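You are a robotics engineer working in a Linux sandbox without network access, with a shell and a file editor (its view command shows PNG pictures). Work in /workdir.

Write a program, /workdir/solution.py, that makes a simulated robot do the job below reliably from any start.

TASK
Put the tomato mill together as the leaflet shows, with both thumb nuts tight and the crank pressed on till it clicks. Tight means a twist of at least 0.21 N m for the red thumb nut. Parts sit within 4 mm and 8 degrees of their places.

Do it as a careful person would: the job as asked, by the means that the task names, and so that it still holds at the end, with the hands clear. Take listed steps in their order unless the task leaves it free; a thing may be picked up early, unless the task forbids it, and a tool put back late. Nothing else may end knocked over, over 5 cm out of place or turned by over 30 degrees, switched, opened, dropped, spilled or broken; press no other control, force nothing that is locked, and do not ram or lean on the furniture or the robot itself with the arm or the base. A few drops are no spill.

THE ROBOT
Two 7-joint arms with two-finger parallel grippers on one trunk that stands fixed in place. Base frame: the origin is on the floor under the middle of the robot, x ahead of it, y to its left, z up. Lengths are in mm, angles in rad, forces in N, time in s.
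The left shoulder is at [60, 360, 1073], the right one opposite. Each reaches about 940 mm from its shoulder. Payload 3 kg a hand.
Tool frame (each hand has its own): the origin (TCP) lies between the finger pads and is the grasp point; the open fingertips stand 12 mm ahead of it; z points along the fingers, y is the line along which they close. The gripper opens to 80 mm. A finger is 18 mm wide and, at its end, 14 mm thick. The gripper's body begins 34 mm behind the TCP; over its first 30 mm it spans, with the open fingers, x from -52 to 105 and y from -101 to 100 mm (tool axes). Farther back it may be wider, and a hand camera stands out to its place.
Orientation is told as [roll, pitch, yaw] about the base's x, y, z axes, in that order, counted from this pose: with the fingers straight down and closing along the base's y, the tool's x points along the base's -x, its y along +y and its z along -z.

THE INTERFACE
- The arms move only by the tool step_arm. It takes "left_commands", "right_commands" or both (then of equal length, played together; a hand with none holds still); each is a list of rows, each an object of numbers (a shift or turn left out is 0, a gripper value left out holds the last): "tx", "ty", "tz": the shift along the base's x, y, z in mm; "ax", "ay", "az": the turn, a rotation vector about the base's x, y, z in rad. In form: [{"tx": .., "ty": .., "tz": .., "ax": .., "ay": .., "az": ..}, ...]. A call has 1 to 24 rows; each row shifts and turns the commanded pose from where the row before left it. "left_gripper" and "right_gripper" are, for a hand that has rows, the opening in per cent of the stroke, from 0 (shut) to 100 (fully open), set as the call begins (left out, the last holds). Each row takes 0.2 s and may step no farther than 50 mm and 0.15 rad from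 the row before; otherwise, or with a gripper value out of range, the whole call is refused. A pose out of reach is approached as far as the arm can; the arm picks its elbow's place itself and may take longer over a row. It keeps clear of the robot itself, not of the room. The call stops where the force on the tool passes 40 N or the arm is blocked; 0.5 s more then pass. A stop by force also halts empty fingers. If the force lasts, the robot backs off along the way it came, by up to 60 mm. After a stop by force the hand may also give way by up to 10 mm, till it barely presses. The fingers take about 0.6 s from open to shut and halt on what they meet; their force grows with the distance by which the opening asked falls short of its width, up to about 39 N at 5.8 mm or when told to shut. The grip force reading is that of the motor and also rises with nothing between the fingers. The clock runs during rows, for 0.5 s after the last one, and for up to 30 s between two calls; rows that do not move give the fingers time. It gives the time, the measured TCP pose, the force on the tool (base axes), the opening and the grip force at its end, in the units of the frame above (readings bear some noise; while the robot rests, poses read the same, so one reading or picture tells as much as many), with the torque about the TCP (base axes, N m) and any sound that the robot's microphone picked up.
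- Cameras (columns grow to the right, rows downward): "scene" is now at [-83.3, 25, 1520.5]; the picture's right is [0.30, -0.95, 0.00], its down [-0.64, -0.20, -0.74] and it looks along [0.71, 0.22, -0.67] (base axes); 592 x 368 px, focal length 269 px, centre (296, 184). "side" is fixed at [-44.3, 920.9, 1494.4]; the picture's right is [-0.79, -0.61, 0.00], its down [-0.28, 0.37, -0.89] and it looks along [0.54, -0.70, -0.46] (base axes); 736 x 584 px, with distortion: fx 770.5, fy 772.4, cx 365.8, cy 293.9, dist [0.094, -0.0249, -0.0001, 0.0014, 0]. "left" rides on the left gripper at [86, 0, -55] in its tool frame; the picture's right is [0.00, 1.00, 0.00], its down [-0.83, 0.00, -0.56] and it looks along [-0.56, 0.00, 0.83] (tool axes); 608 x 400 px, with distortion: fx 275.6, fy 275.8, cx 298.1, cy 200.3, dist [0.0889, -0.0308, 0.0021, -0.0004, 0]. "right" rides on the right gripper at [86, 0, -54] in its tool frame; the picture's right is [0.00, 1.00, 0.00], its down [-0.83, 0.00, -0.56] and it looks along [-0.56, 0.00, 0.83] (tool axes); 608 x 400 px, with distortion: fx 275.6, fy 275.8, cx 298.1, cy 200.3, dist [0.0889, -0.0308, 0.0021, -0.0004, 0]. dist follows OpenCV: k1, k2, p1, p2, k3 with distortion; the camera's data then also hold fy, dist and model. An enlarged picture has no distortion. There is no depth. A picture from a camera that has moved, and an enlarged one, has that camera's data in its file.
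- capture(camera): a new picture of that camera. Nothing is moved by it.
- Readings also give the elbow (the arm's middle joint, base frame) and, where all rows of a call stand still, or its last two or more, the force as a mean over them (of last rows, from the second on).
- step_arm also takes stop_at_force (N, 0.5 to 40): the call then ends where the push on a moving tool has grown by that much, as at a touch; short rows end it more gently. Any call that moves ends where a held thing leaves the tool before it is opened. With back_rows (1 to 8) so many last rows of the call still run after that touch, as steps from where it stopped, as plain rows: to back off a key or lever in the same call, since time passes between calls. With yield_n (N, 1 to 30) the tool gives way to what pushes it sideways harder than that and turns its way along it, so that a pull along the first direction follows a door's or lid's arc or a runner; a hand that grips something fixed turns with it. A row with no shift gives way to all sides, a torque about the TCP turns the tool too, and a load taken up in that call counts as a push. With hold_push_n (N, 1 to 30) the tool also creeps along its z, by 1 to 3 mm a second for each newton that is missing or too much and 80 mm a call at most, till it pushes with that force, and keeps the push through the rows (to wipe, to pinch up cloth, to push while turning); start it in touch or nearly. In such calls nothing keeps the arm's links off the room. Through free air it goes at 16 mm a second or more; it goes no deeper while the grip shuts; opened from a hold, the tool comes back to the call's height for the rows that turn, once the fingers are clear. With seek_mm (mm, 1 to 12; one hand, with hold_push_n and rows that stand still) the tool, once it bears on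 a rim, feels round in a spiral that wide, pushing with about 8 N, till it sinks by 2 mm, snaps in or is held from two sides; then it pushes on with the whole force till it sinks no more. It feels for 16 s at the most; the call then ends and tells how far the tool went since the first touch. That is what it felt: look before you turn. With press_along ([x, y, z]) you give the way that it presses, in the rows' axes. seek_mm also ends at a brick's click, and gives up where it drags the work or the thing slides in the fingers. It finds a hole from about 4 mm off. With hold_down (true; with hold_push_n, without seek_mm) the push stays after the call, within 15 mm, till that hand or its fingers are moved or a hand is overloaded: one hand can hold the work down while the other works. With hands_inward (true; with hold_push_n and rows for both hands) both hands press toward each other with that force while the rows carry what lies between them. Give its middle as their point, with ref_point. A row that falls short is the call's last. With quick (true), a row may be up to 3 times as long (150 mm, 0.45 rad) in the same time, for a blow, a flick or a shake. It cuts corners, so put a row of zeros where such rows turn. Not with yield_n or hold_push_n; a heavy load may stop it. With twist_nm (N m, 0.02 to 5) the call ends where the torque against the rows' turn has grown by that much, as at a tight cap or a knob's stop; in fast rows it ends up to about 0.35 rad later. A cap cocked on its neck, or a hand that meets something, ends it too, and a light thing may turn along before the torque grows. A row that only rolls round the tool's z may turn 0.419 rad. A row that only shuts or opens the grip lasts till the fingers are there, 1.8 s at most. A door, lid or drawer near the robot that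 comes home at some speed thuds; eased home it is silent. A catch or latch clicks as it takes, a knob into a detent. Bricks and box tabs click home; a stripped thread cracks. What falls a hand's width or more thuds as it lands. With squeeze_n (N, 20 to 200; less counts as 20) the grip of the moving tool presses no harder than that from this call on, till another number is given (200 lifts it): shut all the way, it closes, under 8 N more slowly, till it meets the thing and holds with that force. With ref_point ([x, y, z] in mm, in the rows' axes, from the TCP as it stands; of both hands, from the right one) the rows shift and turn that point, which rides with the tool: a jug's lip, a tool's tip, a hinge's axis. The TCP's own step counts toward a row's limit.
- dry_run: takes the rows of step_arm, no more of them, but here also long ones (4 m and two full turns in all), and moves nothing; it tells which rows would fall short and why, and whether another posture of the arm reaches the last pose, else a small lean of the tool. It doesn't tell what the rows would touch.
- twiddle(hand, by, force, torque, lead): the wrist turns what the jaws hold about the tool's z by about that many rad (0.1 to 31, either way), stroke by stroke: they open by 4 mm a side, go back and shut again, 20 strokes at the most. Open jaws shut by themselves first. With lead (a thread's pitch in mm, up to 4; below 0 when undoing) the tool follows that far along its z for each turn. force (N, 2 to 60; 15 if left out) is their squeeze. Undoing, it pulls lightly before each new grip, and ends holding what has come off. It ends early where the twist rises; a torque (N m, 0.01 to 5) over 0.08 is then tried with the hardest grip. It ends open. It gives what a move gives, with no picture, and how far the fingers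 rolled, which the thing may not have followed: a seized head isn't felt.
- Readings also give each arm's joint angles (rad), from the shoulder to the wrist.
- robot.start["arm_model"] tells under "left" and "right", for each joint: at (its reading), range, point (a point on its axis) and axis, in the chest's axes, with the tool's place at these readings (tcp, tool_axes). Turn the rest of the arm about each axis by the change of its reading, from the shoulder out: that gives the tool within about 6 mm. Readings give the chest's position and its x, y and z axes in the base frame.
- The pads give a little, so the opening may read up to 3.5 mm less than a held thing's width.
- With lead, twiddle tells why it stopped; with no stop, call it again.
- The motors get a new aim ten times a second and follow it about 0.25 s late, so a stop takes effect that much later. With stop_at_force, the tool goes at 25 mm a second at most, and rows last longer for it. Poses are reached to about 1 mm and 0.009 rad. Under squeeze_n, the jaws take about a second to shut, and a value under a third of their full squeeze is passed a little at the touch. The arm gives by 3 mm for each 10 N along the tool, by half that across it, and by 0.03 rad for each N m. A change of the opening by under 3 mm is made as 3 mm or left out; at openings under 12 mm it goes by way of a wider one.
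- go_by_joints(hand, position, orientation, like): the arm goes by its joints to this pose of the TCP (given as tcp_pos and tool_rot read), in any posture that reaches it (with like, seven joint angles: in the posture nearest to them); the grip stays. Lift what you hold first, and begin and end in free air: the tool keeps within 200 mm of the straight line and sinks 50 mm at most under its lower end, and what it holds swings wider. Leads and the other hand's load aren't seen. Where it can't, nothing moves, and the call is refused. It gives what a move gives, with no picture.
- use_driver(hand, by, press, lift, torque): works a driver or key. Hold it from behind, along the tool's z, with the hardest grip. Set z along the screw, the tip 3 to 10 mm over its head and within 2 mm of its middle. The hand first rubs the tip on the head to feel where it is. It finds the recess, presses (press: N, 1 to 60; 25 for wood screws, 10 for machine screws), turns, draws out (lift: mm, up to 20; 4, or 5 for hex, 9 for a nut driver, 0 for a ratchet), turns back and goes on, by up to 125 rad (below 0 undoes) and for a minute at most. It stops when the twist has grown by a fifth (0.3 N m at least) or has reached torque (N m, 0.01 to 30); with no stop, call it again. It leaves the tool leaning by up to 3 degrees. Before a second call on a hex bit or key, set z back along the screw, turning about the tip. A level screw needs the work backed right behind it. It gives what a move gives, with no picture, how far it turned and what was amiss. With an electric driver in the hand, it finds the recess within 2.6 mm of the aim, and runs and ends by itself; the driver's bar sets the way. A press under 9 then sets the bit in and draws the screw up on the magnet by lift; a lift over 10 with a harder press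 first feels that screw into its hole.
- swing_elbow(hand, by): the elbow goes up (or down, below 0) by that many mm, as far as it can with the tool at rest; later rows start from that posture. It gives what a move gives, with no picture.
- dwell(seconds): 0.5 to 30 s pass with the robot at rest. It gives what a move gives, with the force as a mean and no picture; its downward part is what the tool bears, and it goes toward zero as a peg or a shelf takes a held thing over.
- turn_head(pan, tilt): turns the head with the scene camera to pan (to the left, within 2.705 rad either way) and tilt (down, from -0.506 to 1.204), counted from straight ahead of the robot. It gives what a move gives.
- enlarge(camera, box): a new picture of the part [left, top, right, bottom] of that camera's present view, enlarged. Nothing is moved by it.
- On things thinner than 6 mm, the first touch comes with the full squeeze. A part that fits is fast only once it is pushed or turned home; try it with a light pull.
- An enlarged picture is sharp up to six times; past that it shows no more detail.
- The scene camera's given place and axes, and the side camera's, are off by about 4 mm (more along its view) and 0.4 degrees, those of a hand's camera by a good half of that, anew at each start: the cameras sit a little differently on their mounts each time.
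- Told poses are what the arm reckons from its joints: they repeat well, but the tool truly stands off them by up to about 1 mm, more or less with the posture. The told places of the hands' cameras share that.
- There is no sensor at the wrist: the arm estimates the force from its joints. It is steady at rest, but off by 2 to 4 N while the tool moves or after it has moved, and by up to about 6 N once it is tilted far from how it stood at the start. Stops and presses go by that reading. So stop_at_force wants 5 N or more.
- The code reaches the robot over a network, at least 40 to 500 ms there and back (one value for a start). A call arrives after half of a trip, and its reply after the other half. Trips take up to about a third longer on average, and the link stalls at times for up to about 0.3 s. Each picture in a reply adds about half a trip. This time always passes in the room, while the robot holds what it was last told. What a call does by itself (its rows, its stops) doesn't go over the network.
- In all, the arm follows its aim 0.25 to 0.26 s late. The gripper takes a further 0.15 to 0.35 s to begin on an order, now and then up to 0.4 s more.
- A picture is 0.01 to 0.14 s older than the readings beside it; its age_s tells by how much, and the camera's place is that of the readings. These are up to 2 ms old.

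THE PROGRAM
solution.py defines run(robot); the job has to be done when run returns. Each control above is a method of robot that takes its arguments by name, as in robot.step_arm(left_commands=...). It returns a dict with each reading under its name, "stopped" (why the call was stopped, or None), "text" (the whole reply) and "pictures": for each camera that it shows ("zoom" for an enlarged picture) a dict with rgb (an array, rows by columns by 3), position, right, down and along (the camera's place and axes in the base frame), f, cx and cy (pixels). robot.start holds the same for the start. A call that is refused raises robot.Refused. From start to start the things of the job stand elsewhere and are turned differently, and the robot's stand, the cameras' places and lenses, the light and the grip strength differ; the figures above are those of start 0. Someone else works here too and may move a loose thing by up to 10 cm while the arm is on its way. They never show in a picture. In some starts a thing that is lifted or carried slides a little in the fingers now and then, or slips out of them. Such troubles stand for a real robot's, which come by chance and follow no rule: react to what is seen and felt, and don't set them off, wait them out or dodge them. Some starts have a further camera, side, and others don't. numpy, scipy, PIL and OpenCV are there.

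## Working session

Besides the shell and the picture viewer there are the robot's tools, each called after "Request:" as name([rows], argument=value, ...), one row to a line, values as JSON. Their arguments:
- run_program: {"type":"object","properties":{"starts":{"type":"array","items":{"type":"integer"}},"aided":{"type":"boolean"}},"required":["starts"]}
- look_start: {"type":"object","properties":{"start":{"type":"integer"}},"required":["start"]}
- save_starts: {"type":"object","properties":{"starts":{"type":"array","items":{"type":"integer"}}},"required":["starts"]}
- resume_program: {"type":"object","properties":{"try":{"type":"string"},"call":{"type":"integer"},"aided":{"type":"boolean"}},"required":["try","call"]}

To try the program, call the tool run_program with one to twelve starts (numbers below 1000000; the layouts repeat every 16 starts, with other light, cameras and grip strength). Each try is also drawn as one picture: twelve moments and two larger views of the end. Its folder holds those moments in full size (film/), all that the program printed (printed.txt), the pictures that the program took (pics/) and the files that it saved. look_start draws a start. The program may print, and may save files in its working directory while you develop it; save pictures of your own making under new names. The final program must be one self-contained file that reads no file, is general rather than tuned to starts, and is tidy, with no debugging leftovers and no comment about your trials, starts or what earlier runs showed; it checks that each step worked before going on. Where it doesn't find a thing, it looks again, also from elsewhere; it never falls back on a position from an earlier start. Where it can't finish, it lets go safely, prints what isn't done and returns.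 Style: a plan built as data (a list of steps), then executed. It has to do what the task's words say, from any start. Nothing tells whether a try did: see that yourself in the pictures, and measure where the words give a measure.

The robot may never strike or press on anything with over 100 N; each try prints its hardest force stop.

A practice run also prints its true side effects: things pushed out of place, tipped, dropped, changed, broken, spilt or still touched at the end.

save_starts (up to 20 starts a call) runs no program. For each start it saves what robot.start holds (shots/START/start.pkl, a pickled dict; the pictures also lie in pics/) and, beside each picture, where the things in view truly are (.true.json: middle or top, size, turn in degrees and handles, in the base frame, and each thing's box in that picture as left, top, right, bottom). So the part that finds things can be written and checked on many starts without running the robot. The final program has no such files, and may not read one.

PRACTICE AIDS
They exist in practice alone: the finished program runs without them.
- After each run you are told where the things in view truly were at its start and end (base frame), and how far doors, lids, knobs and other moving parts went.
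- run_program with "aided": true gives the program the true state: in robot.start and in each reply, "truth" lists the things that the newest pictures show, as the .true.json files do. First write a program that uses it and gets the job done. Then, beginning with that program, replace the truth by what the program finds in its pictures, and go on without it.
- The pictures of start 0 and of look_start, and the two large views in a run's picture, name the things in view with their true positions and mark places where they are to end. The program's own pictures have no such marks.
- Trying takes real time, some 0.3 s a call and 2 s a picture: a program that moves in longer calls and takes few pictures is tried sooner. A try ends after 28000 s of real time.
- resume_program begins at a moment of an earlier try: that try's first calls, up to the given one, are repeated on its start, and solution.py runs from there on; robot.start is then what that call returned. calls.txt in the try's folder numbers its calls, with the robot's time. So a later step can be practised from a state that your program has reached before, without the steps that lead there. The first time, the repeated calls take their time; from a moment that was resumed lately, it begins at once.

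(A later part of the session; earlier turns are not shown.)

```bash
cd /workdir && wc -l src/*.py && cat src/a_head.py src/b_mesh.py src/c_parts.py
```

```text
   59 src/a_head.py
   90 src/b_mesh.py
  117 src/c_parts.py
  344 src/d_vision.py
  165 src/e_arm.py
  103 src/f_space.py
  200 src/g_bench.py
 1078 total
import itertools
import math
from dataclasses import dataclass

import cv2
import numpy as np
from scipy import ndimage
from scipy.spatial.transform import Rotation

X, Y, Z = np.eye(3)


# ---------------------------------------------------------------- poses

def unit(v):
    v = np.asarray(v, float)
    return v / np.maximum(np.linalg.norm(v, axis=-1, keepdims=True), 1e-9)


def turn(rotvec):
    return cv2.Rodrigues(np.asarray(rotvec, float))[0]


def rotvec(R):
    return Rotation.from_matrix(R[:3, :3]).as_rotvec()


def pose(p=(0, 0, 0), R=np.eye(3)):
    T = np.eye(4)
    T[:3, :3], T[:3, 3] = R[:3, :3], p
    return T


def inverse(T):
    return pose(-T[:3, :3].T @ T[:3, 3], T[:3, :3].T)


def apply(T, points):
    return np.asarray(points, float) @ T[:3, :3].T + T[:3, 3]


def shifted(T, by):
    return pose(T[:3, 3] + by, T)


def angle_between(a, b):
    return math.acos(np.clip(unit(a) @ unit(b), -1, 1))


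def swing(a, b):
    """The shortest turn that takes direction a to direction b."""
    axis = np.cross(a, b)
    return turn(unit(axis if np.linalg.norm(axis) > 1e-9 else X) * angle_between(a, b))


def flat(v):
    return np.array([v[0], v[1], 0.0])


# ---------------------------------------------------------------- shapes

STEEL, RED, WHITE = range(3)


class Mesh:
    """Closed triangle surfaces with the edges that a picture may show."""

    def __init__(self, *solids):
        starts = np.cumsum([0] + [len(s[0]) for s in solids])
        self.verts = np.concatenate([s[0] for s in solids]).astype(float)
        self.faces = np.concatenate([s[1] + k for s, k in zip(solids, starts)])
        self.paint = np.concatenate([np.full(len(s[1]), s[2]) for s in solids])
        a, b, c = self.verts[self.faces].transpose(1, 0, 2)
        cross = np.cross(b - a, c - a)
        self.normals, self.middles = unit(cross), (a + b + c) / 3
        self.areas = np.linalg.norm(cross, axis=1) / 2
        sides = {}
        for f, tri in enumerate(self.faces):
            for k in range(3):
                sides.setdefault(tuple(sorted((tri[k], tri[k - 1]))), []).append(f)
        edges = np.array([[*e, *f] for e, f in sides.items() if len(f) == 2])
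        bend = np.einsum('ij,ij->i', self.normals[edges[:, 2]], self.normals[edges[:, 3]])
        length = np.linalg.norm(self.verts[edges[:, 0]] - self.verts[edges[:, 1]], axis=1)
        keep = (bend < 0.99999) & (length > 0.05)
        self.edges, self.crease = edges[keep], bend[keep] < 0.8
        low, high = self.verts.min(0), self.verts.max(0)
        self.middle = (low + high) / 2
        self.radius = np.linalg.norm(self.verts - self.middle, axis=1).max()
        self.cloud = np.r_[self.verts, self.surface(int(np.clip(self.areas.sum() / 12, 200, 2500)))[0]]

    def surface(self, count):
        """Points spread evenly over the surface, with the faces they lie on."""
        total = np.cumsum(self.areas)
        k = np.arange(count) + 0.5
        face = np.searchsorted(total, k / count * total[-1])
        s, t = np.sqrt(k * 0.7548777 % 1)[:, None], (k * 0.5698403 % 1)[:, None]
        a, b, c = self.verts[self.faces[face]].transpose(1, 0, 2)
        return (1 - s) * a + s * ((1 - t) * b + t * c), face

    def outline(self, eye, count):
        """Points and directions along the contours and creases that face the eye."""
        front = np.einsum('ij,ij->i', self.normals, eye - self.middles) > 0
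        f, g = front[self.edges[:, 2]], front[self.edges[:, 3]]
        shown = (f != g) | (self.crease & f)
        a = self.verts[self.edges[shown, 0]]
        run = self.verts[self.edges[shown, 1]] - a
        sight = unit(a - eye)
        across = run - sight * np.einsum('ij,ij->i', run, sight)[:, None]
        length = np.linalg.norm(across, axis=1)
        total = np.cumsum(length)
        at = (np.arange(count) + 0.5) / count * total[-1]
        k = np.searchsorted(total, at)
        points = a[k] + run[k] * (1 - (total[k] - at) / length[k])[:, None]
        return points, unit(run[k]), (f != g)[shown][k]


def loft(rings, paint=STEEL, closed=False):
    """A solid through rings of points, each counter-clockwise seen from the next."""
    rings = np.asarray(rings, float)
    m, n = rings.shape[:2]
    faces = []
    for i, j in itertools.product(range(m if closed else m - 1), range(n)):
        a, b = i * n + j, i * n + (j + 1) % n
        c, d = (b + n) % (m * n), (a + n) % (m * n)
        faces += [(a, b, c), (a, c, d)]
    if not closed:
        last = (m - 1) * n
        faces += [(0, j + 1, j) for j in range(1, n - 1)]
        faces += [(last, last + j, last + j + 1) for j in range(1, n - 1)]
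    return rings.reshape(-1, 3), np.array(faces), paint


def lathe(profile, at=np.eye(4), paint=STEEL, hollow=False, sides=28):
    """A turned solid from (radius, height) pairs: up the outside, and down the bore if hollow."""
    a = np.arange(sides) * 2 * math.pi / sides
    rings = [np.c_[r * np.cos(a), r * np.sin(a), np.full(sides, z)] for r, z in profile]
    return loft(apply(at, rings), paint, hollow)


def block(xs, ys, zs, paint=STEEL):
    corners = [(xs[0], ys[0]), (xs[1], ys[0]), (xs[1], ys[1]), (xs[0], ys[1])]
    return loft([[(x, y, z) for x, y in corners] for z in zs], paint)


def rod(a, b, radius, paint=STEEL):
    run = np.subtract(b, a)
    return lathe([(radius, 0), (radius, np.linalg.norm(run))], pose(a, swing(Z, run)), paint, sides=12)


# ---------------------------------------------------------------- the kit, in mm
# Each part has its own frame: z is up once it is fitted, and the origin lies in the middle of its underside.
# The bowl's x runs through its two studs, and its handle points along -y.

SEAT, EAR, STUD_TOP, STUD_X = 62.0, 134.5, 151.0, 110.2
ROTOR_FOOT, ROTOR_LENGTH = SEAT + 5.0, 99.0
BAR_TOP = EAR + 5.0
BOARD_X, BOARD_Y, BOARD_THICKNESS, BOARD_TOP = 440.0, 160.0, 14.0, 754.0
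SOCKET = (-245.0, 70.0, 0.0)
STROKE = 80.0


def bowl_body():
    return lathe([(60.7, 61), (60.9, 71.6), (96.3, 132.6), (92.6, 131.6), (58.2, 71.6), (58, SEAT - 0.7),
                  (51.4, SEAT - 0.7), (51.4, 60)], hollow=True, sides=64)


def bowl_fittings():
    handle = pose((0, -106.8, 122.8), swing(Z, -Y))
    solids = [lathe([(8.9, 0), (10.9, 2), (10.9, 63), (8.9, 65)], handle, RED, sides=16)]
    for side in (-1, 1):
        solids += [block(sorted((side * 93.7, side * 126)), (-13.4, 13.4), (EAR - 4.2, EAR)),
                   lathe([(2.9, EAR), (2.9, STUD_TOP - 1), (2, STUD_TOP)], pose(side * STUD_X * X), sides=16)]
    for k in range(3):
        out = turn(Z * k * 2 * math.pi / 3) @ Y
        solids += [lathe([(9, 0), (9, 11.8)], pose(104 * out), RED, sides=16),
                   rod(104 * out + 11.8 * Z, 93.9 * out + 88.4 * Z, 4)]
    return solids


def rotor_core():
    return [lathe([(3, 0), (3.9, 1), (3.9, 13)], sides=16),
            lathe([(13, 13), (13, 30), (12, 31)], sides=24),
            lathe([(4, 31), (4, ROTOR_LENGTH - 0.9), (3.1, ROTOR_LENGTH)], sides=20)]


def rotor_blade():
    section = ((12.6, 0), (12.6, 2.1), (51, 2.1), (51, 0))
    return loft([[(r * math.cos(a), r * math.sin(a), z + up) for r, up in section]
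                 for a, z in zip(np.linspace(0, 5.79, 13), np.linspace(-0.5, 27.3, 13))])


def crank_solids():
    hub = [(10.9, 0), (10.9, 14.2), (10, 15.1), (10.9, 16), (10.9, 19), (9.9, 20),
           (0.01, 20), (0.01, 15), (4.3, 15), (4.3, 0.9), (5.2, 0)]
    knob = [(6.4, 4.5), (9.7, 15), (12, 27), (12.6, 36), (12.3, 41), (10.7, 43.8), (8, 45)]
    return [lathe(hub, hollow=True), block((8, 71.3), (-7.5, 7.5), (0.1, 4.5)), lathe(knob, pose(63 * X), RED)]


def bar_solids():
    holes = [lathe([(r, 4.9), (r, 5.02)], pose(x * X), sides=20) for x, r in ((-110, 3.6), (0, 7.5), (110, 3.6))]
    return [block((-126, 126), (-12.8, 12.8), (0, 5))] + holes


def finger_solids(gap):
    def section(half, inner, outer, z):
        return [(-half, inner, z), (half, inner, z), (half, outer, z), (-half, outer, z)]

    tip = [(8.8, -5.9), (8.6, 9.2), (7.9, 10.8), (6.1, 11.7)]
    finger = [[section(half, 0, 9.4, z) for half, z in tip], [section(half, 9.4, 14.25, z) for half, z in tip],
              [section(10.25, 17.1, 24.8, -22), section(9, 8, 15.5, -6.2)]]
    return [loft(apply(pose(R=turn(Z * a)) @ pose(Y * gap / 2), rings)) for a in (0, math.pi) for rings in finger]


def board_fixtures():
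    pegs = [lathe([(4, 0), (4, 7)], pose((-365, y, 0)), sides=8) for y in (-30, 70)]
    rests = [block((x - 4, x + 4), (80, 120), (0, 8)) for x in (250, 350)]
    return [lathe([(11, 0), (11, 14), (4.5, 14), (4.5, 0)], pose(SOCKET), hollow=True, sides=16)] + pegs + rests


FIXTURES = Mesh(*board_fixtures())
MESHES = {
    'board': Mesh(block((-BOARD_X, BOARD_X), (-BOARD_Y, BOARD_Y), (-BOARD_THICKNESS, 0)), *board_fixtures()),
    'leaflet': Mesh(loft([[(-210, y, z), (210, y, z), (210, y + 2, z), (-210, y + 2, z)]
                          for y, z in ((0, 0), (134, 265))], WHITE)),
    'bowl': Mesh(bowl_body(), *bowl_fittings()),
    'disc': Mesh(lathe([(56.5, 0), (56.5, 2.6), (55.8, 3.2), (11, 3.2), (11, 17.1), (10.1, 18), (5.5, 18),
                        (4.6, 17.1), (4.6, 0)], hollow=True, sides=40)),
    'rotor': Mesh(*rotor_core(), rotor_blade()),
    'spring': Mesh(lathe([(8.5, 0), (8.5, 34), (6, 34), (6, 0)], hollow=True)),
    'bar': Mesh(*bar_solids()),
    'bush': Mesh(lathe([(6.3, 0), (7, 0.7), (7, 5), (11.3, 5), (12, 5.7), (12, 14.3), (11.3, 15), (5.2, 15),
                        (4.5, 14.3), (4.5, 0.7), (5.2, 0)], paint=WHITE, hollow=True)),
    'nut': Mesh(lathe([(6.8, 0), (7.5, 0.7), (7.5, 4), (3.25, 4), (3.25, 0.8), (4.05, 0)], hollow=True),
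                lathe([(14.35, 4), (14.6, 5), (14.6, 16), (14.35, 17), (4.05, 17), (3.25, 16.2), (3.25, 4)],
                      paint=RED, hollow=True)),
    'crank': Mesh(*crank_solids()),
}
ROUND_CORES = {'bowl': Mesh(bowl_body()), 'rotor': Mesh(*rotor_core())}
TRIMMINGS = {'bowl': Mesh(*bowl_fittings()), 'rotor': Mesh(rotor_blade())}


def spins(R, count):
    return [turn(Z * k * 2 * math.pi / count) @ R for k in range(count)]


def leanings(degrees, pitch):
    """Turns that tip z by each of these angles to all sides, about pitch degrees apart."""
    tilts = np.radians(degrees)
    return [R for t in tilts for R in spins(turn(Y * t), max(1, round(360 * math.sin(t) / pitch)))]


WAYS_OF_LYING = {
    'board': spins(np.eye(3), 240)[160:201],
    'leaflet': spins(np.eye(3), 90)[56:80],
    'bowl': leanings((0, 5), 5),
    'disc': leanings((0, 8), 12),
    'rotor': leanings((0, 8, 16, 24, 32, 40, 48, 62, 76, 120, 132), 8),
    'spring': leanings((0, 70, 90), 12),
    'bar': spins(np.eye(3), 120)[:60],
    'bush': leanings((0, 35, 62, 90, 145, 180), 24),
    'nut': leanings((0, 30, 60, 90, 150, 180), 24),
    'crank': [R for roll, dip in ((0, 0), (-1.43, 0), (1.43, 0), (-1.75, 0.2), (1.75, 0.2))
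              for R in spins(turn(Y * dip) @ turn(X * roll), 48)],
}
```

```bash
cd /workdir && cat src/d_vision.py
```

```text
# ---------------------------------------------------------------- pictures

def told_camera(picture):
    u, _, v = np.linalg.svd(np.array([picture[k] for k in ('right', 'down', 'along')], float).T)
    return pose(picture['position'], u @ v)


class View:
    """An enlarged picture with its pinhole camera and the edge and colour maps drawn from it."""

    def __init__(self, picture, tool, mount, hand):
        self.tool, self.camera = tool, tool @ mount
        self.hand, self.hidden_by, self.masked = hand, hand, hand
        self.focal = float(picture['f'])
        self.centre = np.array([picture['cx'], picture['cy']], float) - 0.5
        self.rgb = np.ascontiguousarray(picture['rgb'], np.uint8)
        self.size = np.array(self.rgb.shape[1::-1])
        self.maps = {}

    @property
    def eye(self):
        return self.camera[:3, 3]

    def project(self, points):
        local = apply(inverse(self.camera), points)
        depth = np.maximum(local[..., 2], 1.0)
        return local[..., :2] / depth[..., None] * self.focal + self.centre, depth

    def inside(self, pixels, margin=3):
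        return np.all((pixels >= margin) & (pixels < self.size - 1 - margin), axis=-1)

    def tones(self):
        """Brightness on a square-root scale, and redness."""
        if 'tones' not in self.maps:
            rgb = self.rgb.astype(np.float32)
            r, g, b = cv2.split(cv2.GaussianBlur(rgb, (0, 0), 0.8))
            redness = (r - (g + b) / 2) / (r + g + b + 25)
            self.maps['tones'] = np.sqrt(rgb.mean(2) + 10), redness - np.median(redness).clip(-0.05, 0.05)
        return self.maps['tones']

    def slopes(self, blur):
        """Edge vectors, in units of the picture's own grain."""
        if blur not in self.maps:
            best = None
            for tone, least in zip(self.tones(), (0.02, 0.004)):
                smooth = cv2.GaussianBlur(tone, (0, 0), blur)
                g = cv2.merge([cv2.Scharr(smooth, -1, 1, 0), cv2.Scharr(smooth, -1, 0, 1)]) / 32
                size = cv2.magnitude(g[..., 0].copy(), g[..., 1].copy())
                grain = max(1.6 * float(np.percentile(size[::3, ::3], 35)), least / blur)
                g, size = g / grain, size / grain
                best = (g, size) if best is None else (np.where((size > best[1])[..., None], g, best[0]), None)
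            self.maps[blur] = best[0]
        return self.maps[blur]

    def reds(self):
        return ((self.tones()[1] - 0.1) / 0.1).clip(0, 1)

    def clues(self, within, place):
        """A stack of maps that leave known things out: edges nearby for eight directions, then red."""
        slack = max(1, round(within * self.focal / np.linalg.norm(place - self.eye)))
        key = ('clues', slack, len(self.masked))
        if key not in self.maps:
            known = np.zeros(self.rgb.shape[:2], np.uint8)
            for mesh, T in self.masked:
                pixels, depth = self.project(apply(T, mesh.verts))
                for corners in np.rint(pixels[mesh.faces[depth[mesh.faces].min(1) > 5]]).astype(np.int32):
                    cv2.fillConvexPoly(known, corners, 1)
            free = 1 - cv2.dilate(known, np.ones((5, 5), np.uint8))
            free[[0, -1]] = free[:, [0, -1]] = 0
            g = self.slopes(1.0 if slack < 5 else 2.0)
            power = (g * g).sum(2) + 1e-6
            disc = cv2.getStructuringElement(cv2.MORPH_ELLIPSE, (2 * slack + 1,) * 2)
            layers = []
            for a in np.arange(8) * math.pi / 8:
                share = np.square(g[..., 0] * math.cos(a) + g[..., 1] * math.sin(a)) / power
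                near = cv2.dilate(free * power / (power + 16) * np.square(np.square(share)), disc)
                near = cv2.blur(near, (slack | 1,) * 2)
                layers.append(near - 0.8 * cv2.blur(near, (10 * slack + 11,) * 2))
            self.maps[key] = (np.stack(layers + [self.reds()]) * free).astype(np.float32)
        return self.maps[key]

    def covered(self, points, things, slack=0.6):
        """Which of the points lie behind one of the (mesh, pose) things."""
        pixels, depth = self.project(points)
        hidden = np.zeros(len(points), bool)
        if not len(points):
            return hidden
        low, high = pixels.min(0), pixels.max(0)
        for mesh, T in things:
            eye = apply(inverse(T), self.eye)
            front = np.einsum('ij,ij->i', mesh.normals, eye - mesh.middles) > 0
            uv, z = self.project(apply(T, mesh.verts))
            tri = mesh.faces[front]
            lo, hi = uv[tri].min(1), uv[tri].max(1)
            near = np.all((hi >= low) & (lo <= high), 1) & (z[tri].min(1) > 5)
            tri, lo, hi = tri[near], lo[near], hi[near]
            i, k = np.nonzero((pixels[:, :1] >= lo[:, 0]) & (pixels[:, :1] <= hi[:, 0])
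                              & (pixels[:, 1:] >= lo[:, 1]) & (pixels[:, 1:] <= hi[:, 1]))
            d = uv[tri[k]] - pixels[i, None]
            e, f = np.roll(d, -1, 1), np.roll(d, -2, 1)
            share = e[..., 0] * f[..., 1] - e[..., 1] * f[..., 0]
            share /= np.minimum(share.sum(1, keepdims=True), -1e-9)
            nearness = (share / z[tri[k]]).sum(1)
            hidden[i[(share.min(1) > 0) & (nearness * (depth[i] - slack) > 1)]] = True
        return hidden

    def outline(self, mesh, T, count):
        """The visible edge points of a mesh at pose T: places, pixels, pixel normals, weights."""
        points, runs, contour = mesh.outline(apply(inverse(T), self.eye), count)
        points, runs = apply(T, points), runs @ T[:3, :3].T
        pixels = self.project(points)[0]
        along = unit(self.project(points + 0.1 * runs)[0] - pixels)
        keep = self.inside(pixels)
        keep[keep] = ~self.covered(points[keep], [(mesh, T)] + self.hidden_by)
        normals = np.c_[-along[:, 1], along[:, 0]]
        return points[keep], pixels[keep], normals[keep], np.where(contour, 1.0, 0.5)[keep]

    def patches(self, mesh, T, count, others=()):
        """Points on the visible faces of a mesh at pose T, and which of them are red."""
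        points, faces = mesh.surface(count)
        facing = np.einsum('ij,ij->i', mesh.normals[faces], unit(apply(inverse(T), self.eye) - points)) > 0.3
        points, red = apply(T, points[facing]), mesh.paint[faces[facing]] == RED
        seen = ~self.covered(points, [(mesh, T), *others])
        return points[seen], red[seen]

    def probes(self, mesh, T):
        """Where to read the clues for a mesh at pose T: points, the layer for each, and weights."""
        points, runs, contour = mesh.outline(apply(inverse(T), self.eye), 120)
        points, runs = apply(T, points), runs @ T[:3, :3].T
        seen = ~self.covered(points, [(mesh, T)])
        along = (self.project(points + 0.1 * runs)[0] - self.project(points)[0])[seen]
        layers = np.rint(np.arctan2(along[:, 0], -along[:, 1]) * 8 / math.pi).astype(int) % 8
        weights = np.where(contour, 1.0, 0.6)[seen]
        patches, red = self.patches(mesh, T, 40)
        colours = np.where(red, 0.4 / max(red.sum(), 1), -0.4 / max((~red).sum(), 4))
        return (np.r_[points[seen], patches], np.r_[layers, np.full(len(red), 8)],
                np.r_[weights / weights.sum(), colours])

    def read(self, clues, points, layers, shifts):
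        """The clues under these points, for each shift of them all."""
        lens = np.array([[self.focal, 0, self.centre[0] + 0.5], [0, self.focal, self.centre[1] + 0.5], [0, 0, 1]])
        to_pixels = self.camera[:3, :3] @ lens.T
        a, b = ((points - self.eye) @ to_pixels).T.astype('f4'), (shifts @ to_pixels).T.astype('f4')
        near = 1 / np.maximum(a[2] + b[2][:, None], 1)
        u, v = (((a[k] + b[k][:, None]) * near).clip(0, self.size[k] - 1).astype(np.int32) for k in (0, 1))
        return clues.take((layers * self.size[1] + v) * self.size[0] + u)

    def edge_strength(self, pixels, normals, offsets, blur):
        """For each point, how much of an edge lies across its normal at each offset (0 to 1)."""
        at = (pixels[:, None] + offsets[None, :, None] * normals[:, None]).astype(np.float32)
        g = cv2.remap(self.slopes(blur), at, None, cv2.INTER_LINEAR)
        across = np.abs(np.einsum('ijk,ik->ij', g, normals))
        size = np.linalg.norm(g, axis=2) + 1e-6
        ridge = ndimage.maximum_filter1d(across, 2 * int(round(1.5 * blur / (offsets[1] - offsets[0]))) + 1, axis=1)
        return across ** 2 / (across ** 2 + 9) * (across / size) ** 8 * (across / (ridge + 1e-6)) ** 4


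def scan(mesh, turns, spots, views, slack):
    """Try a mesh resting on each spot in each turn; gives (score, pose) for the best tries, best first."""
    centre = spots.mean(0)
    stacks = [v.clues(slack, centre) for v in views]
    found = []
    for R in turns:
        lift = max(-(mesh.verts @ R[2]).min(), 0.0)
        T = pose(centre - flat(R @ mesh.middle) + lift * Z, R)
        probes = [v.probes(mesh, T) for v in views]
        shifts = spots - centre
        for stride, keep in ((7, max(50, len(spots) // 25)), (1, 12)):
            scores = sum(v.read(stack, points[::stride], layers[::stride], shifts) @ weights[::stride]
                         for v, stack, (points, layers, weights) in zip(views, stacks, probes)) / len(views)
            best = np.argsort(-scores)[:keep]
            shifts, scores = shifts[best], scores[best]
        found += [(float(score), shifted(T, shift)) for score, shift in zip(scores, shifts)]
    return sorted(found, key=lambda hit: -hit[0])


def distinct(hits, mesh, apart, count, angle=math.pi):
    """The best of the hits that lie apart from each other, in place or in lean."""
    kept = []
    for score, T in hits:
        if len(kept) < count and all(np.linalg.norm(apply(T, mesh.middle) - apply(K, mesh.middle)) > apart
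                                     or angle_between(T[:3, 2], K[:3, 2]) > angle for _, K in kept):
            kept.append((score, T))
    return kept


def grid(centre, half, pitch, heights=(0,)):
    xs, ys = (np.arange(-h, h + 0.1, pitch) for h in np.broadcast_to(half, 2))
    return centre + np.stack(np.meshgrid(xs, ys, heights), -1).reshape(-1, 3)


def nudged(T, step, about):
    """Pose T turned by step[3:] about a point and shifted by step[:3]."""
    R = turn(step[3:])
    return pose(about + step[:3] + R @ (T[:3, 3] - about), R @ T[:3, :3])


def edge_terms(view, mesh, T, about, reach, count):
    """Edge profiles across the outline, and how a nudge of the pose moves each point along them."""
    points, pixels, normals, weights = view.outline(mesh, T, count)
    if len(points) < 5:
        return None
    pull = np.stack([np.einsum('ij,ij->i', view.project(points + 0.1 * d)[0] - pixels, normals) * 10
                     for d in (X, Y, Z)], 1)
    span = max(3.0, reach * np.linalg.norm(pull, axis=1).mean())
    blur = 1.0 if span < 14 else 2.0
    offsets = np.linspace(-span, span, 2 * int(min(span / 0.5 / blur, 40)) + 1)
    return dict(jac=np.c_[pull, np.cross(points - about, pull)], offsets=offsets, weights=weights, blur=blur,
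                strength=view.edge_strength(pixels, normals, offsets, blur))


def settle(terms, stiffness, rest, step, widths):
    """Slide the outline onto the nearest strong edges, looking ever more narrowly."""
    for width in widths:
        A, b = stiffness.copy(), stiffness @ rest
        for t in terms:
            sigma = max(width * t['offsets'][-1], 0.9 * t['blur'])
            miss = t['offsets'] - (t['jac'] @ step)[:, None]
            vote = t['strength'] * np.exp(-0.5 * (miss / sigma) ** 2)
            total = vote.sum(1)
            trust = t['weights'] * total / (total + 0.4 / (t['offsets'][1] - t['offsets'][0])) / (2 * sigma) ** 2
            A += t['jac'].T @ (t['jac'] * trust[:, None])
            b += t['jac'].T @ (trust * (vote @ t['offsets']) / (total + 1e-9))
        step = np.linalg.solve(A, b)
    return step


def support(terms, steps, slack=1.0):
    """The share of the outline that lies on edges after each of these nudges."""
    got, total = np.zeros(len(steps)), 1e-9
    for t in terms:
        pitch, n = t['offsets'][1] - t['offsets'][0], len(t['offsets'])
        wide = ndimage.maximum_filter1d(t['strength'], 2 * int(round(slack / pitch)) + 1, axis=1)
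        k = np.rint(t['jac'] @ steps.T / pitch).astype(int) + n // 2
        got += t['weights'] @ (np.take_along_axis(wide, k.clip(0, n - 1), 1) * ((k >= 0) & (k < n)))
        total += t['weights'].sum()
    return got / total


def fit(mesh, T, views, shift=(3, 3, 3), tilt=(0.05, 0.05, 0.05), axes=np.eye(3), about=None, count=500):
    """Fit a mesh to the views, from pose T with the given doubt along and about these axes.

    Gives the pose and the share of its outline that the pictures bear out."""
    doubt = np.r_[shift, tilt].astype(float)
    frame = np.kron(np.eye(2), axes[:3, :3])
    stiffness = frame @ np.diag(doubt ** -2) @ frame.T
    pivot = mesh.middle if about is None else np.asarray(about, float)
    start, random = T, np.random.default_rng(0)
    reach = min(2 * max(shift) + max(tilt) * mesh.radius, 14.0)
    for stage, share in enumerate((1.0, 0.45, 0.2, 0.0)):
        centre = apply(T, pivot)
        terms = [t for t in (edge_terms(v, mesh, T, centre, reach * share, count) for v in views) if t]
        if not terms:
            return T, 0.0
        if not share:
            break
        rest = np.r_[apply(start, pivot) - centre, rotvec(start[:3, :3] @ T[:3, :3].T)]
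        trials = np.zeros((1, 6))
        for spread in (1.0, 0.45, 0.2)[:3 - stage]:
            noise = random.normal(size=(500, 6)) * doubt * spread * share @ frame.T
            trials = np.r_[trials, trials[random.integers(len(trials), size=500)] + noise]
            slack = max(1.0, 0.12 * spread * terms[0]['offsets'][-1])
            trials = trials[np.argsort(-support(terms, trials, slack))[:5]]
        steps = np.array([settle(terms, stiffness, rest, s, (0.1, 0.06, 0.03, 0.02, 0.0, 0.0))
                          for s in np.r_[trials[:3], np.zeros((1, 6))]])
        cost = np.einsum('ij,jk,ik->i', steps - rest, stiffness, steps - rest)
        T = nudged(T, steps[np.argmax(support(terms, steps) - 0.002 * cost)], centre)
    seen = sum(len(t['weights']) for t in terms)
    return T, float(support(terms, np.zeros((1, 6)))[0]) * min(1.0, seen / (0.12 * count))


def colours_agree(mesh, T, views):
    """The share of the mesh's red faces that look red, or of its other faces that don't, whichever is less."""
    shares = [1.0]
    for view in views:
        points, red = view.patches(mesh, T, 200, view.hidden_by)
        pixels = view.project(points)[0]
        inside = view.inside(pixels)
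        u, v = np.rint(pixels[inside]).astype(int).T
        right = (view.reds()[v, u] > 0.5) == red[inside]
        shares += [right[part].mean() for part in (red[inside], ~red[inside]) if part.sum() > 12]
    return min(shares)


def best_spin(kind, T, views):
    """Pose T turned about its own z to where the views show what stands out from the thing's round core."""
    def merit(R):
        total = 0.0
        for view in views:
            points, layers, weights = view.probes(TRIMMINGS[kind], T @ pose(R=R))
            seen = ~view.covered(points, [(ROUND_CORES[kind], T)])
            clues = view.clues(3.0, T[:3, 3])
            total += view.read(clues, points[seen], layers[seen], np.zeros((1, 3)))[0] @ weights[seen]
        return total

    return T @ pose(R=max(spins(np.eye(3), 120), key=merit))


def refine(kind, T, views, doubt=1.5):
    """Fit a thing from a nearly right pose, and stand it straight if it nearly is. Gives the pose and how sure it is."""
    mesh = MESHES[kind]
    swivel = min(0.15, 3 * doubt / mesh.radius)
    lean = 0.01 if kind == 'bar' else swivel
    T, sure = fit(mesh, T, views, (doubt,) * 3, (lean, lean, swivel), about=(0, 0, mesh.middle[2]))
    if kind not in ROUND_CORES and angle_between(T[:3, 2], Z) < min(0.1, 2 / mesh.radius):
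        T = nudged(T, np.r_[0, 0, 0, rotvec(swing(T[:3, 2], Z))], apply(T, mesh.middle))
        T, sure = fit(mesh, T, views, (0.7,) * 3, (1e-4, 1e-4, swivel / 3))
    return T, sure * colours_agree(mesh, T, views)


def identify(kind, guess, views):
    """The pose of a thing that lies anyhow near a guessed pose, from close views, and how sure it is."""
    mesh = MESHES[kind]
    core = ROUND_CORES.get(kind, mesh)
    under = np.r_[apply(guess, core.middle)[:2], apply(guess, mesh.verts)[:, 2].min()]
    spots = grid(under, 18, 2.4, np.arange(-18, 19, 3))
    hits = distinct(scan(core, WAYS_OF_LYING[kind], spots, views, 1.8), core, 5, 5, 0.25)
    if core is mesh:
        tries = [refine(kind, T, views) for _, T in hits]
    else:
        T = max((fit(core, T, views, (1.5,) * 3, (0.06,) * 3) for _, T in hits), key=lambda t: t[1])[0]
        tries = [refine(kind, best_spin(kind, T, views), views)]
    return max(tries + [refine(kind, guess, views)], key=lambda t: t[1])


def fit_camera(mount, T, views, finger_views):
    """Fit the camera's place on the hand together with the bowl's pose, to views of the bowl and of the fingers."""
    bowl, fingers = MESHES['bowl'], Mesh(*finger_solids(STROKE))
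    stiffness = np.diag(np.array([5] * 3 + [0.05] * 3 + [1.5] * 3 + [0.006] * 3, float) ** -2)
    for reach in (4.0, 2.5, 1.5, 0.0):
        terms, centre = [], apply(T, bowl.middle)
        for view in views + finger_views:
            view.camera, on_bowl = view.tool @ mount, view in views
            thing = (bowl, T, centre, reach) if on_bowl else (fingers, view.tool, centre, reach / 8)
            t = edge_terms(view, *thing, 1200 if on_bowl else 500)
            if t:
                pull, R = t['jac'][:, :3], view.tool[:3, :3]
                moment = t['jac'][:, 3:] + np.cross(centre - view.tool[:3, 3], pull)
                terms.append({**t, 'jac': np.c_[t['jac'] * on_bowl, -pull @ R, -moment @ R]})
        step = settle(terms, stiffness, np.zeros(12), np.zeros(12), (0.4, 0.3, 0.2, 0.15, 0.1, 0.05, 0.0, 0.0, 0.0))
        T, mount = nudged(T, step[:6], centre), nudged(mount, step[6:], np.zeros(3))
    return mount, T
```

```bash
cd /workdir && cat src/e_arm.py src/f_space.py
```

```text
# ---------------------------------------------------------------- arms

DOWN = np.diag([-1.0, 1.0, -1.0])
PICTURE = np.array([608, 400])
ROW_KEYS = ('tx', 'ty', 'tz', 'ax', 'ay', 'az')


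class Setback(Exception):
    """Something did not go as meant; the step may be tried again."""


def heading(yaw, pitch=0.0):
    """The tool's axes: fingers down, leaning by pitch about their closing line, turned by yaw."""
    return turn(Z * yaw) @ turn(Y * pitch) @ DOWN


@dataclass
class Load:
    """What a hand holds: its name, its pose in the tool's frame, and its width between the pads."""
    name: str
    pose: np.ndarray
    width: float


class Arm:
    """One arm with its gripper and hand camera."""

    def __init__(self, robot, name):
        self.robot, self.name = robot, name
        self.side = 1 if name == 'left' else -1
        self.model = {k: np.array(v, float) for k, v in robot.start['arm_model'][name].items()}
        self.chest = pose(robot.start['chest position'], np.array(robot.start['chest axes'], float).T)
        self.shoulder = apply(self.chest, self.model['point'][0])
        self.note(robot.start)
        self.aim, self.load = self.tool, None
        self.lens = robot.start['pictures'][name]
        self.mount = self.told_mount = inverse(self.tool) @ told_camera(self.lens)

    def note(self, reply):
        def get(key):
            return np.array(reply[f'{self.name}_{key}'], float)

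        self.tool = pose(get('tcp_pos'), Rotation.from_euler('xyz', get('tool_rot')).as_matrix() @ DOWN)
        self.joints, self.force, self.gap = get('joint angles'), get('force'), float(get('finger_gap'))
        self.reply = reply
        return reply

    def forward(self, joints):
        """The tool's pose and each joint's point and axis at these angles."""
        R, p, points, axes = self.chest[:3, :3], self.chest[:3, 3], [], []
        for point, axis, by in zip(self.model['point'], self.model['axis'], joints - self.model['at']):
            points.append(R @ point + p)
            axes.append(R @ axis)
            R = R @ turn(axis * by)
            p = points[-1] - R @ point
        return pose(R @ self.model['tcp'] + p, R @ self.model['tool_axes'].T), np.array(points), np.array(axes)

    def posture(self, T):
        """Easy joint angles, elbow up, that put the tool at T, or None."""
        if np.linalg.norm(apply(T, (0, 0, -207)) - self.shoulder) > 803:
            return None
        low, high = self.model['range'].T + np.array([[0.1], [-0.1]])
        low[3] = 0.62
        q, middle = np.array([0, 0.3, 0, 2.0, 0, 0.9, 0]), (low[6] + high[6]) / 2
        free = np.array([1, 1, 0.15, 1, 1, 1, 1.0])
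        for _ in range(30):
            now, points, axes = self.forward(q)
            miss = np.r_[(T[:3, 3] - now[:3, 3]) / 400, rotvec(T[:3, :3] @ now[:3, :3].T)]
            if np.abs(miss).max() < 0.002:
                return q if low[6] <= q[6] <= high[6] and abs(q[2]) < 0.7 else None
            jac = np.c_[np.cross(axes, now[:3, 3] - points) / 400, axes].T
            step = free * (jac.T @ np.linalg.solve(jac * free @ jac.T + 0.002 * np.eye(6), miss))
            q = q + step * min(1.0, 0.6 / np.abs(step).max())
            q[:6] = q[:6].clip(low[:6], high[:6])
            q[6] = (q[6] - middle + math.pi) % (2 * math.pi) + middle - math.pi
        return None

    def strain(self, joints):
        """How near the joints are to their ends, or the arm to its full stretch."""
        low, high = self.model['range'].T
        slack = np.r_[joints - low, high - joints, joints[3] - 0.5]
        return float(np.square((1 - slack / 0.7).clip(0)).sum())

    def azimuth(self, point):
        return math.atan2(point[1] - self.shoulder[1], point[0] - self.shoulder[0])

    def play(self, rows, **options):
        """One step_arm call; gives why it stopped, if it did."""
        reply = self.note(self.robot.step_arm(**{f'{self.name}_commands': rows}, **options))
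        for row in rows:
            step = np.array([row.get(k, 0.0) for k in ROW_KEYS])
            self.aim = nudged(self.aim, step, self.aim[:3, 3])
        if reply['stopped'] or 'hold_push_n' in options or not self.is_at(self.aim, 4.0):
            self.aim = self.tool
        return reply['stopped']

    def is_at(self, T, within):
        off = inverse(self.tool) @ T
        return np.linalg.norm(off[:3, 3]) < within and np.linalg.norm(rotvec(off)) < within / 100

    def follow(self, corners, pace=40.0, **options):
        """Go through these poses in straight lines, at most pace mm a row; gives why it stopped, if it did."""
        steps, at = [], self.aim
        for T in corners:
            step = np.r_[T[:3, 3] - at[:3, 3], rotvec(T[:3, :3] @ at[:3, :3].T)]
            count = math.ceil(max(np.linalg.norm(step[:3]) / pace, np.linalg.norm(step[3:]) / 0.14, 0.5))
            steps, at = steps + [step / count] * count, T
        rows = [dict(zip(ROW_KEYS, map(float, step))) for step in steps]
        for k in range(0, len(rows), 24):
            stopped = self.play(rows[k:k + 24], **options)
            if stopped:
                return stopped
        return None

    def home_in(self, T, point=(0, 0, 0)):
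        """Take out the arm's small errors, so that this point of the tool comes to where T puts it."""
        for _ in range(4):
            miss = np.r_[apply(T, point) - apply(self.tool, point), rotvec(T[:3, :3] @ self.tool[:3, :3].T)]
            if np.linalg.norm(miss[:3]) < 0.35 and np.linalg.norm(miss[3:]) < 0.004:
                return
            self.follow([nudged(self.aim, 0.8 * miss, apply(self.aim, point))])

    def jaws(self, gap, **options):
        share = float(np.clip(100 * gap / STROKE, 0, 100))
        self.play([{}] * 5, **{f'{self.name}_gripper': share}, **options)

    def holds(self):
        return self.load is not None and -4.5 < self.gap - self.load.width < 3.0

    def viewpoint(self, point, azimuth, slant, distance):
        """The tool's pose from which the camera sees a point along that azimuth, slant rad off the plumb line."""
        R = heading(azimuth, float(np.clip(0.5 - slant, 0, 0.3)))
        sight = turn(Z * azimuth) @ (math.sin(slant), 0, -math.cos(slant))
        return pose(point - distance * sight - R @ self.mount[:3, 3], R)

    def zoom(self, point, radius):
        """An enlarged view of the ball of that radius round a point."""
        local = apply(inverse(self.tool @ self.mount), point)
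        depth = max(local[2], 30.0)
        middle = local[:2] / depth * self.lens['f'] + (self.lens['cx'], self.lens['cy'])
        height = np.clip(2 * radius * self.lens['f'] / depth, PICTURE[1] / 6, PICTURE[1])
        size = np.floor(PICTURE * height / PICTURE[1])
        corner = np.rint(np.clip(middle - size / 2, 0, PICTURE - size))
        box = [int(b) for b in (*corner, *(corner + size))]
        picture = self.robot.enlarge(camera=self.name, box=box)['pictures']['zoom']
        self.tool = told_camera(picture) @ inverse(self.told_mount)
        hand = [(Mesh(*finger_solids(self.gap)), self.tool)]
        if self.load:
            hand.append((MESHES[kind_of(self.load.name)], self.tool @ self.load.pose))
        return View(picture, self.tool, self.mount, hand)

    def sight_fingers(self):
        """Find how the camera sits on the hand from views of the open fingers; gives those views."""
        views = [self.zoom(apply(self.tool, (2, side * 50, -3)), 21) for side in (-1, 1)]
        for view in views:
            view.hidden_by = []
        fingers, tool = Mesh(*finger_solids(STROKE)), views[0].tool
        T = tool
        for doubt in (3.0, 0.7):
            T, sure = fit(fingers, T, views, [doubt] * 3, (0.003, 0.001, 0.003), tool, (0, 0, 0), 800)
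        if sure > 0.4:
            self.mount = inverse(T) @ tool @ self.mount
        return views if sure > 0.4 else []


# ---------------------------------------------------------------- free space

WALL, SILL, SILL_FROM = 570.0, 60.0, 235.0  # in the board's frame: the wall past its right end, with a window sill


def kind_of(name):
    return name.split()[-1]


def hand_boxes(gap, load=None):
    """The gripper, with a margin round its body, and what it holds, as boxes (low, high) in the tool's frame."""
    boxes = [((-22, -104, -64), (22, 104, -31)), ((-35, -104, -110), (35, 104, -58)),
             ((-56, -22, -110), (0, 22, -40)), ((68, -20, -90), (112, 20, -43)),
             ((0, -12, -110), (80, 12, -62)), ((-52, -52, -270), (52, 52, -105))]
    finger = ((9, 0, 14.3, -6, 9.4), (6.3, 0, 14.3, -6, 12), (10, 8, 20.5, -14, -6), (11, 12, 26, -34, -14))
    for (half, inner, outer, top, bottom), side in itertools.product(finger, (-1, 1)):
        ys = sorted((side * (gap / 2 + inner), side * (gap / 2 + outer)))
        boxes.append(((-half, ys[0], top), (half, ys[1], bottom)))
    if load:
        points = apply(load.pose, MESHES[kind_of(load.name)].verts)
        boxes.append((points.min(0), points.max(0)))
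    return np.array(boxes, float)


CORNERS = np.array(list(itertools.product((0, 1), repeat=3)))
BOARD_RIM = np.array([(x, y, 0) for x in np.arange(-BOARD_X, BOARD_X, 3) for y in (-BOARD_Y, BOARD_Y)]
                     + [(x, y, 0) for x in (-BOARD_X, BOARD_X) for y in np.arange(-BOARD_Y, BOARD_Y, 3)])


class Space:
    """The room that the board, the counter, the wall and the given things leave."""

    def __init__(self, poses):
        clouds = [apply(T, MESHES[kind_of(name)].cloud) for name, T in poses.items() if name != 'board']
        self.things = np.concatenate(clouds + [apply(poses['board'], FIXTURES.cloud)])
        self.points = np.r_[self.things, apply(poses['board'], BOARD_RIM)].astype(np.float32)
        self.to_board = inverse(poses['board'])

    def headroom(self, points, radius=0.0):
        """How far the nearest of these balls is from the board, the counter or the wall."""
        x, y, z = apply(self.to_board, points).T
        off_board = (np.abs(x) > BOARD_X + radius) | (np.abs(y) > BOARD_Y + radius)
        by_sill = np.abs(z - SILL_FROM - 35) < 35 + radius
        return float((np.minimum(z + BOARD_THICKNESS * off_board, WALL - SILL * by_sill - x) - radius).min())

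    def hand_room(self, T, boxes, also=np.zeros((0, 3))):
        """The least gap round a hand at T, up to 30 mm; also gives further points to keep off."""
        corners = np.where(CORNERS[:, None], boxes[:, 1], boxes[:, 0]).reshape(-1, 3)
        room = min(30.0, self.headroom(apply(T, corners)))
        if room < 0:
            return room
        local = apply(inverse(T), np.r_[self.points, also])
        local = local[np.all((local > corners.min(0) - room) & (local < corners.max(0) + room), 1)]
        for low, high in boxes:
            outside = np.maximum(np.maximum(low - local, local - high), 0)
            room = min(room, math.sqrt(np.einsum('ij,ij->i', outside, outside).min(initial=900.0)))
        return room

    def arm_room(self, arm, joints):
        """The least gap round the elbow, the forearm and the wrist."""
        points = arm.forward(joints)[1]
        balls = np.array([points[3], (points[3] + points[4]) / 2, points[4]])
        nearest = min(np.linalg.norm(self.points - ball, axis=1).min() for ball in balls)
        return min(self.headroom(balls, 85.0), nearest - 85.0)

    def effort(self, arm, poses, boxes, least, also=np.zeros((0, 3))):
        """What it costs to put the hand at these poses, or None if it is out of reach or has under least mm."""
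        room = 30.0
        for T in poses:
            room = min(room, self.hand_room(T, boxes, also))
            if room < least:
                return None
        strain = 0.0
        for T in poses:
            joints = arm.posture(T)
            if joints is None or self.arm_room(arm, joints) < 0:
                return None
            strain = max(strain, arm.strain(joints))
        return strain + 0.25 * max(0.0, least + 2.0 - room)

    def route(self, arm, goal):
        """Poses that lead the hand to the goal through free air, rising as far as it must, or None."""
        boxes = hand_boxes(arm.gap, arm.load)
        top = BOARD_TOP + ROTOR_FOOT + ROTOR_LENGTH + 20 + boxes[:, 1, 2].max()
        near = np.linalg.norm(goal[:3, 3] - arm.aim[:3, 3]) < 150
        least = min(15.0, self.hand_room(arm.aim, boxes) - 1, self.hand_room(goal, boxes) - 1)
        for level in [0.0] * int(near) + [top, top + 50, top + 110]:
            start, end = (shifted(T, Z * max(0.0, level - T[2, 3])) for T in (arm.aim, goal))
            first, last = arm.posture(start), arm.posture(end)
            first = arm.joints if first is None and start[2, 3] == arm.aim[2, 3] else first
            if first is None or last is None:
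                continue
            count = math.ceil(max(np.linalg.norm(end[:3, 3] - start[:3, 3]) / 33, np.abs(last - first).max() / 0.11))
            postures = np.linspace(first, last, count + 1)[1:-1]
            middle = [arm.forward(q)[0] for q in postures]
            sweeps = [shifted(a, share * (b - a)[:3, 3]) for a, b in ((arm.aim, start), (goal, end))
                      for share in np.linspace(0, 1, int((b - a)[2, 3] // 25) + 2)[1:]]
            if all(self.hand_room(T, boxes) >= least for T in middle + sweeps) \
                    and all(self.arm_room(arm, q) > -15 for q in postures):
                return [start] + middle + [end, goal]
        return None
```

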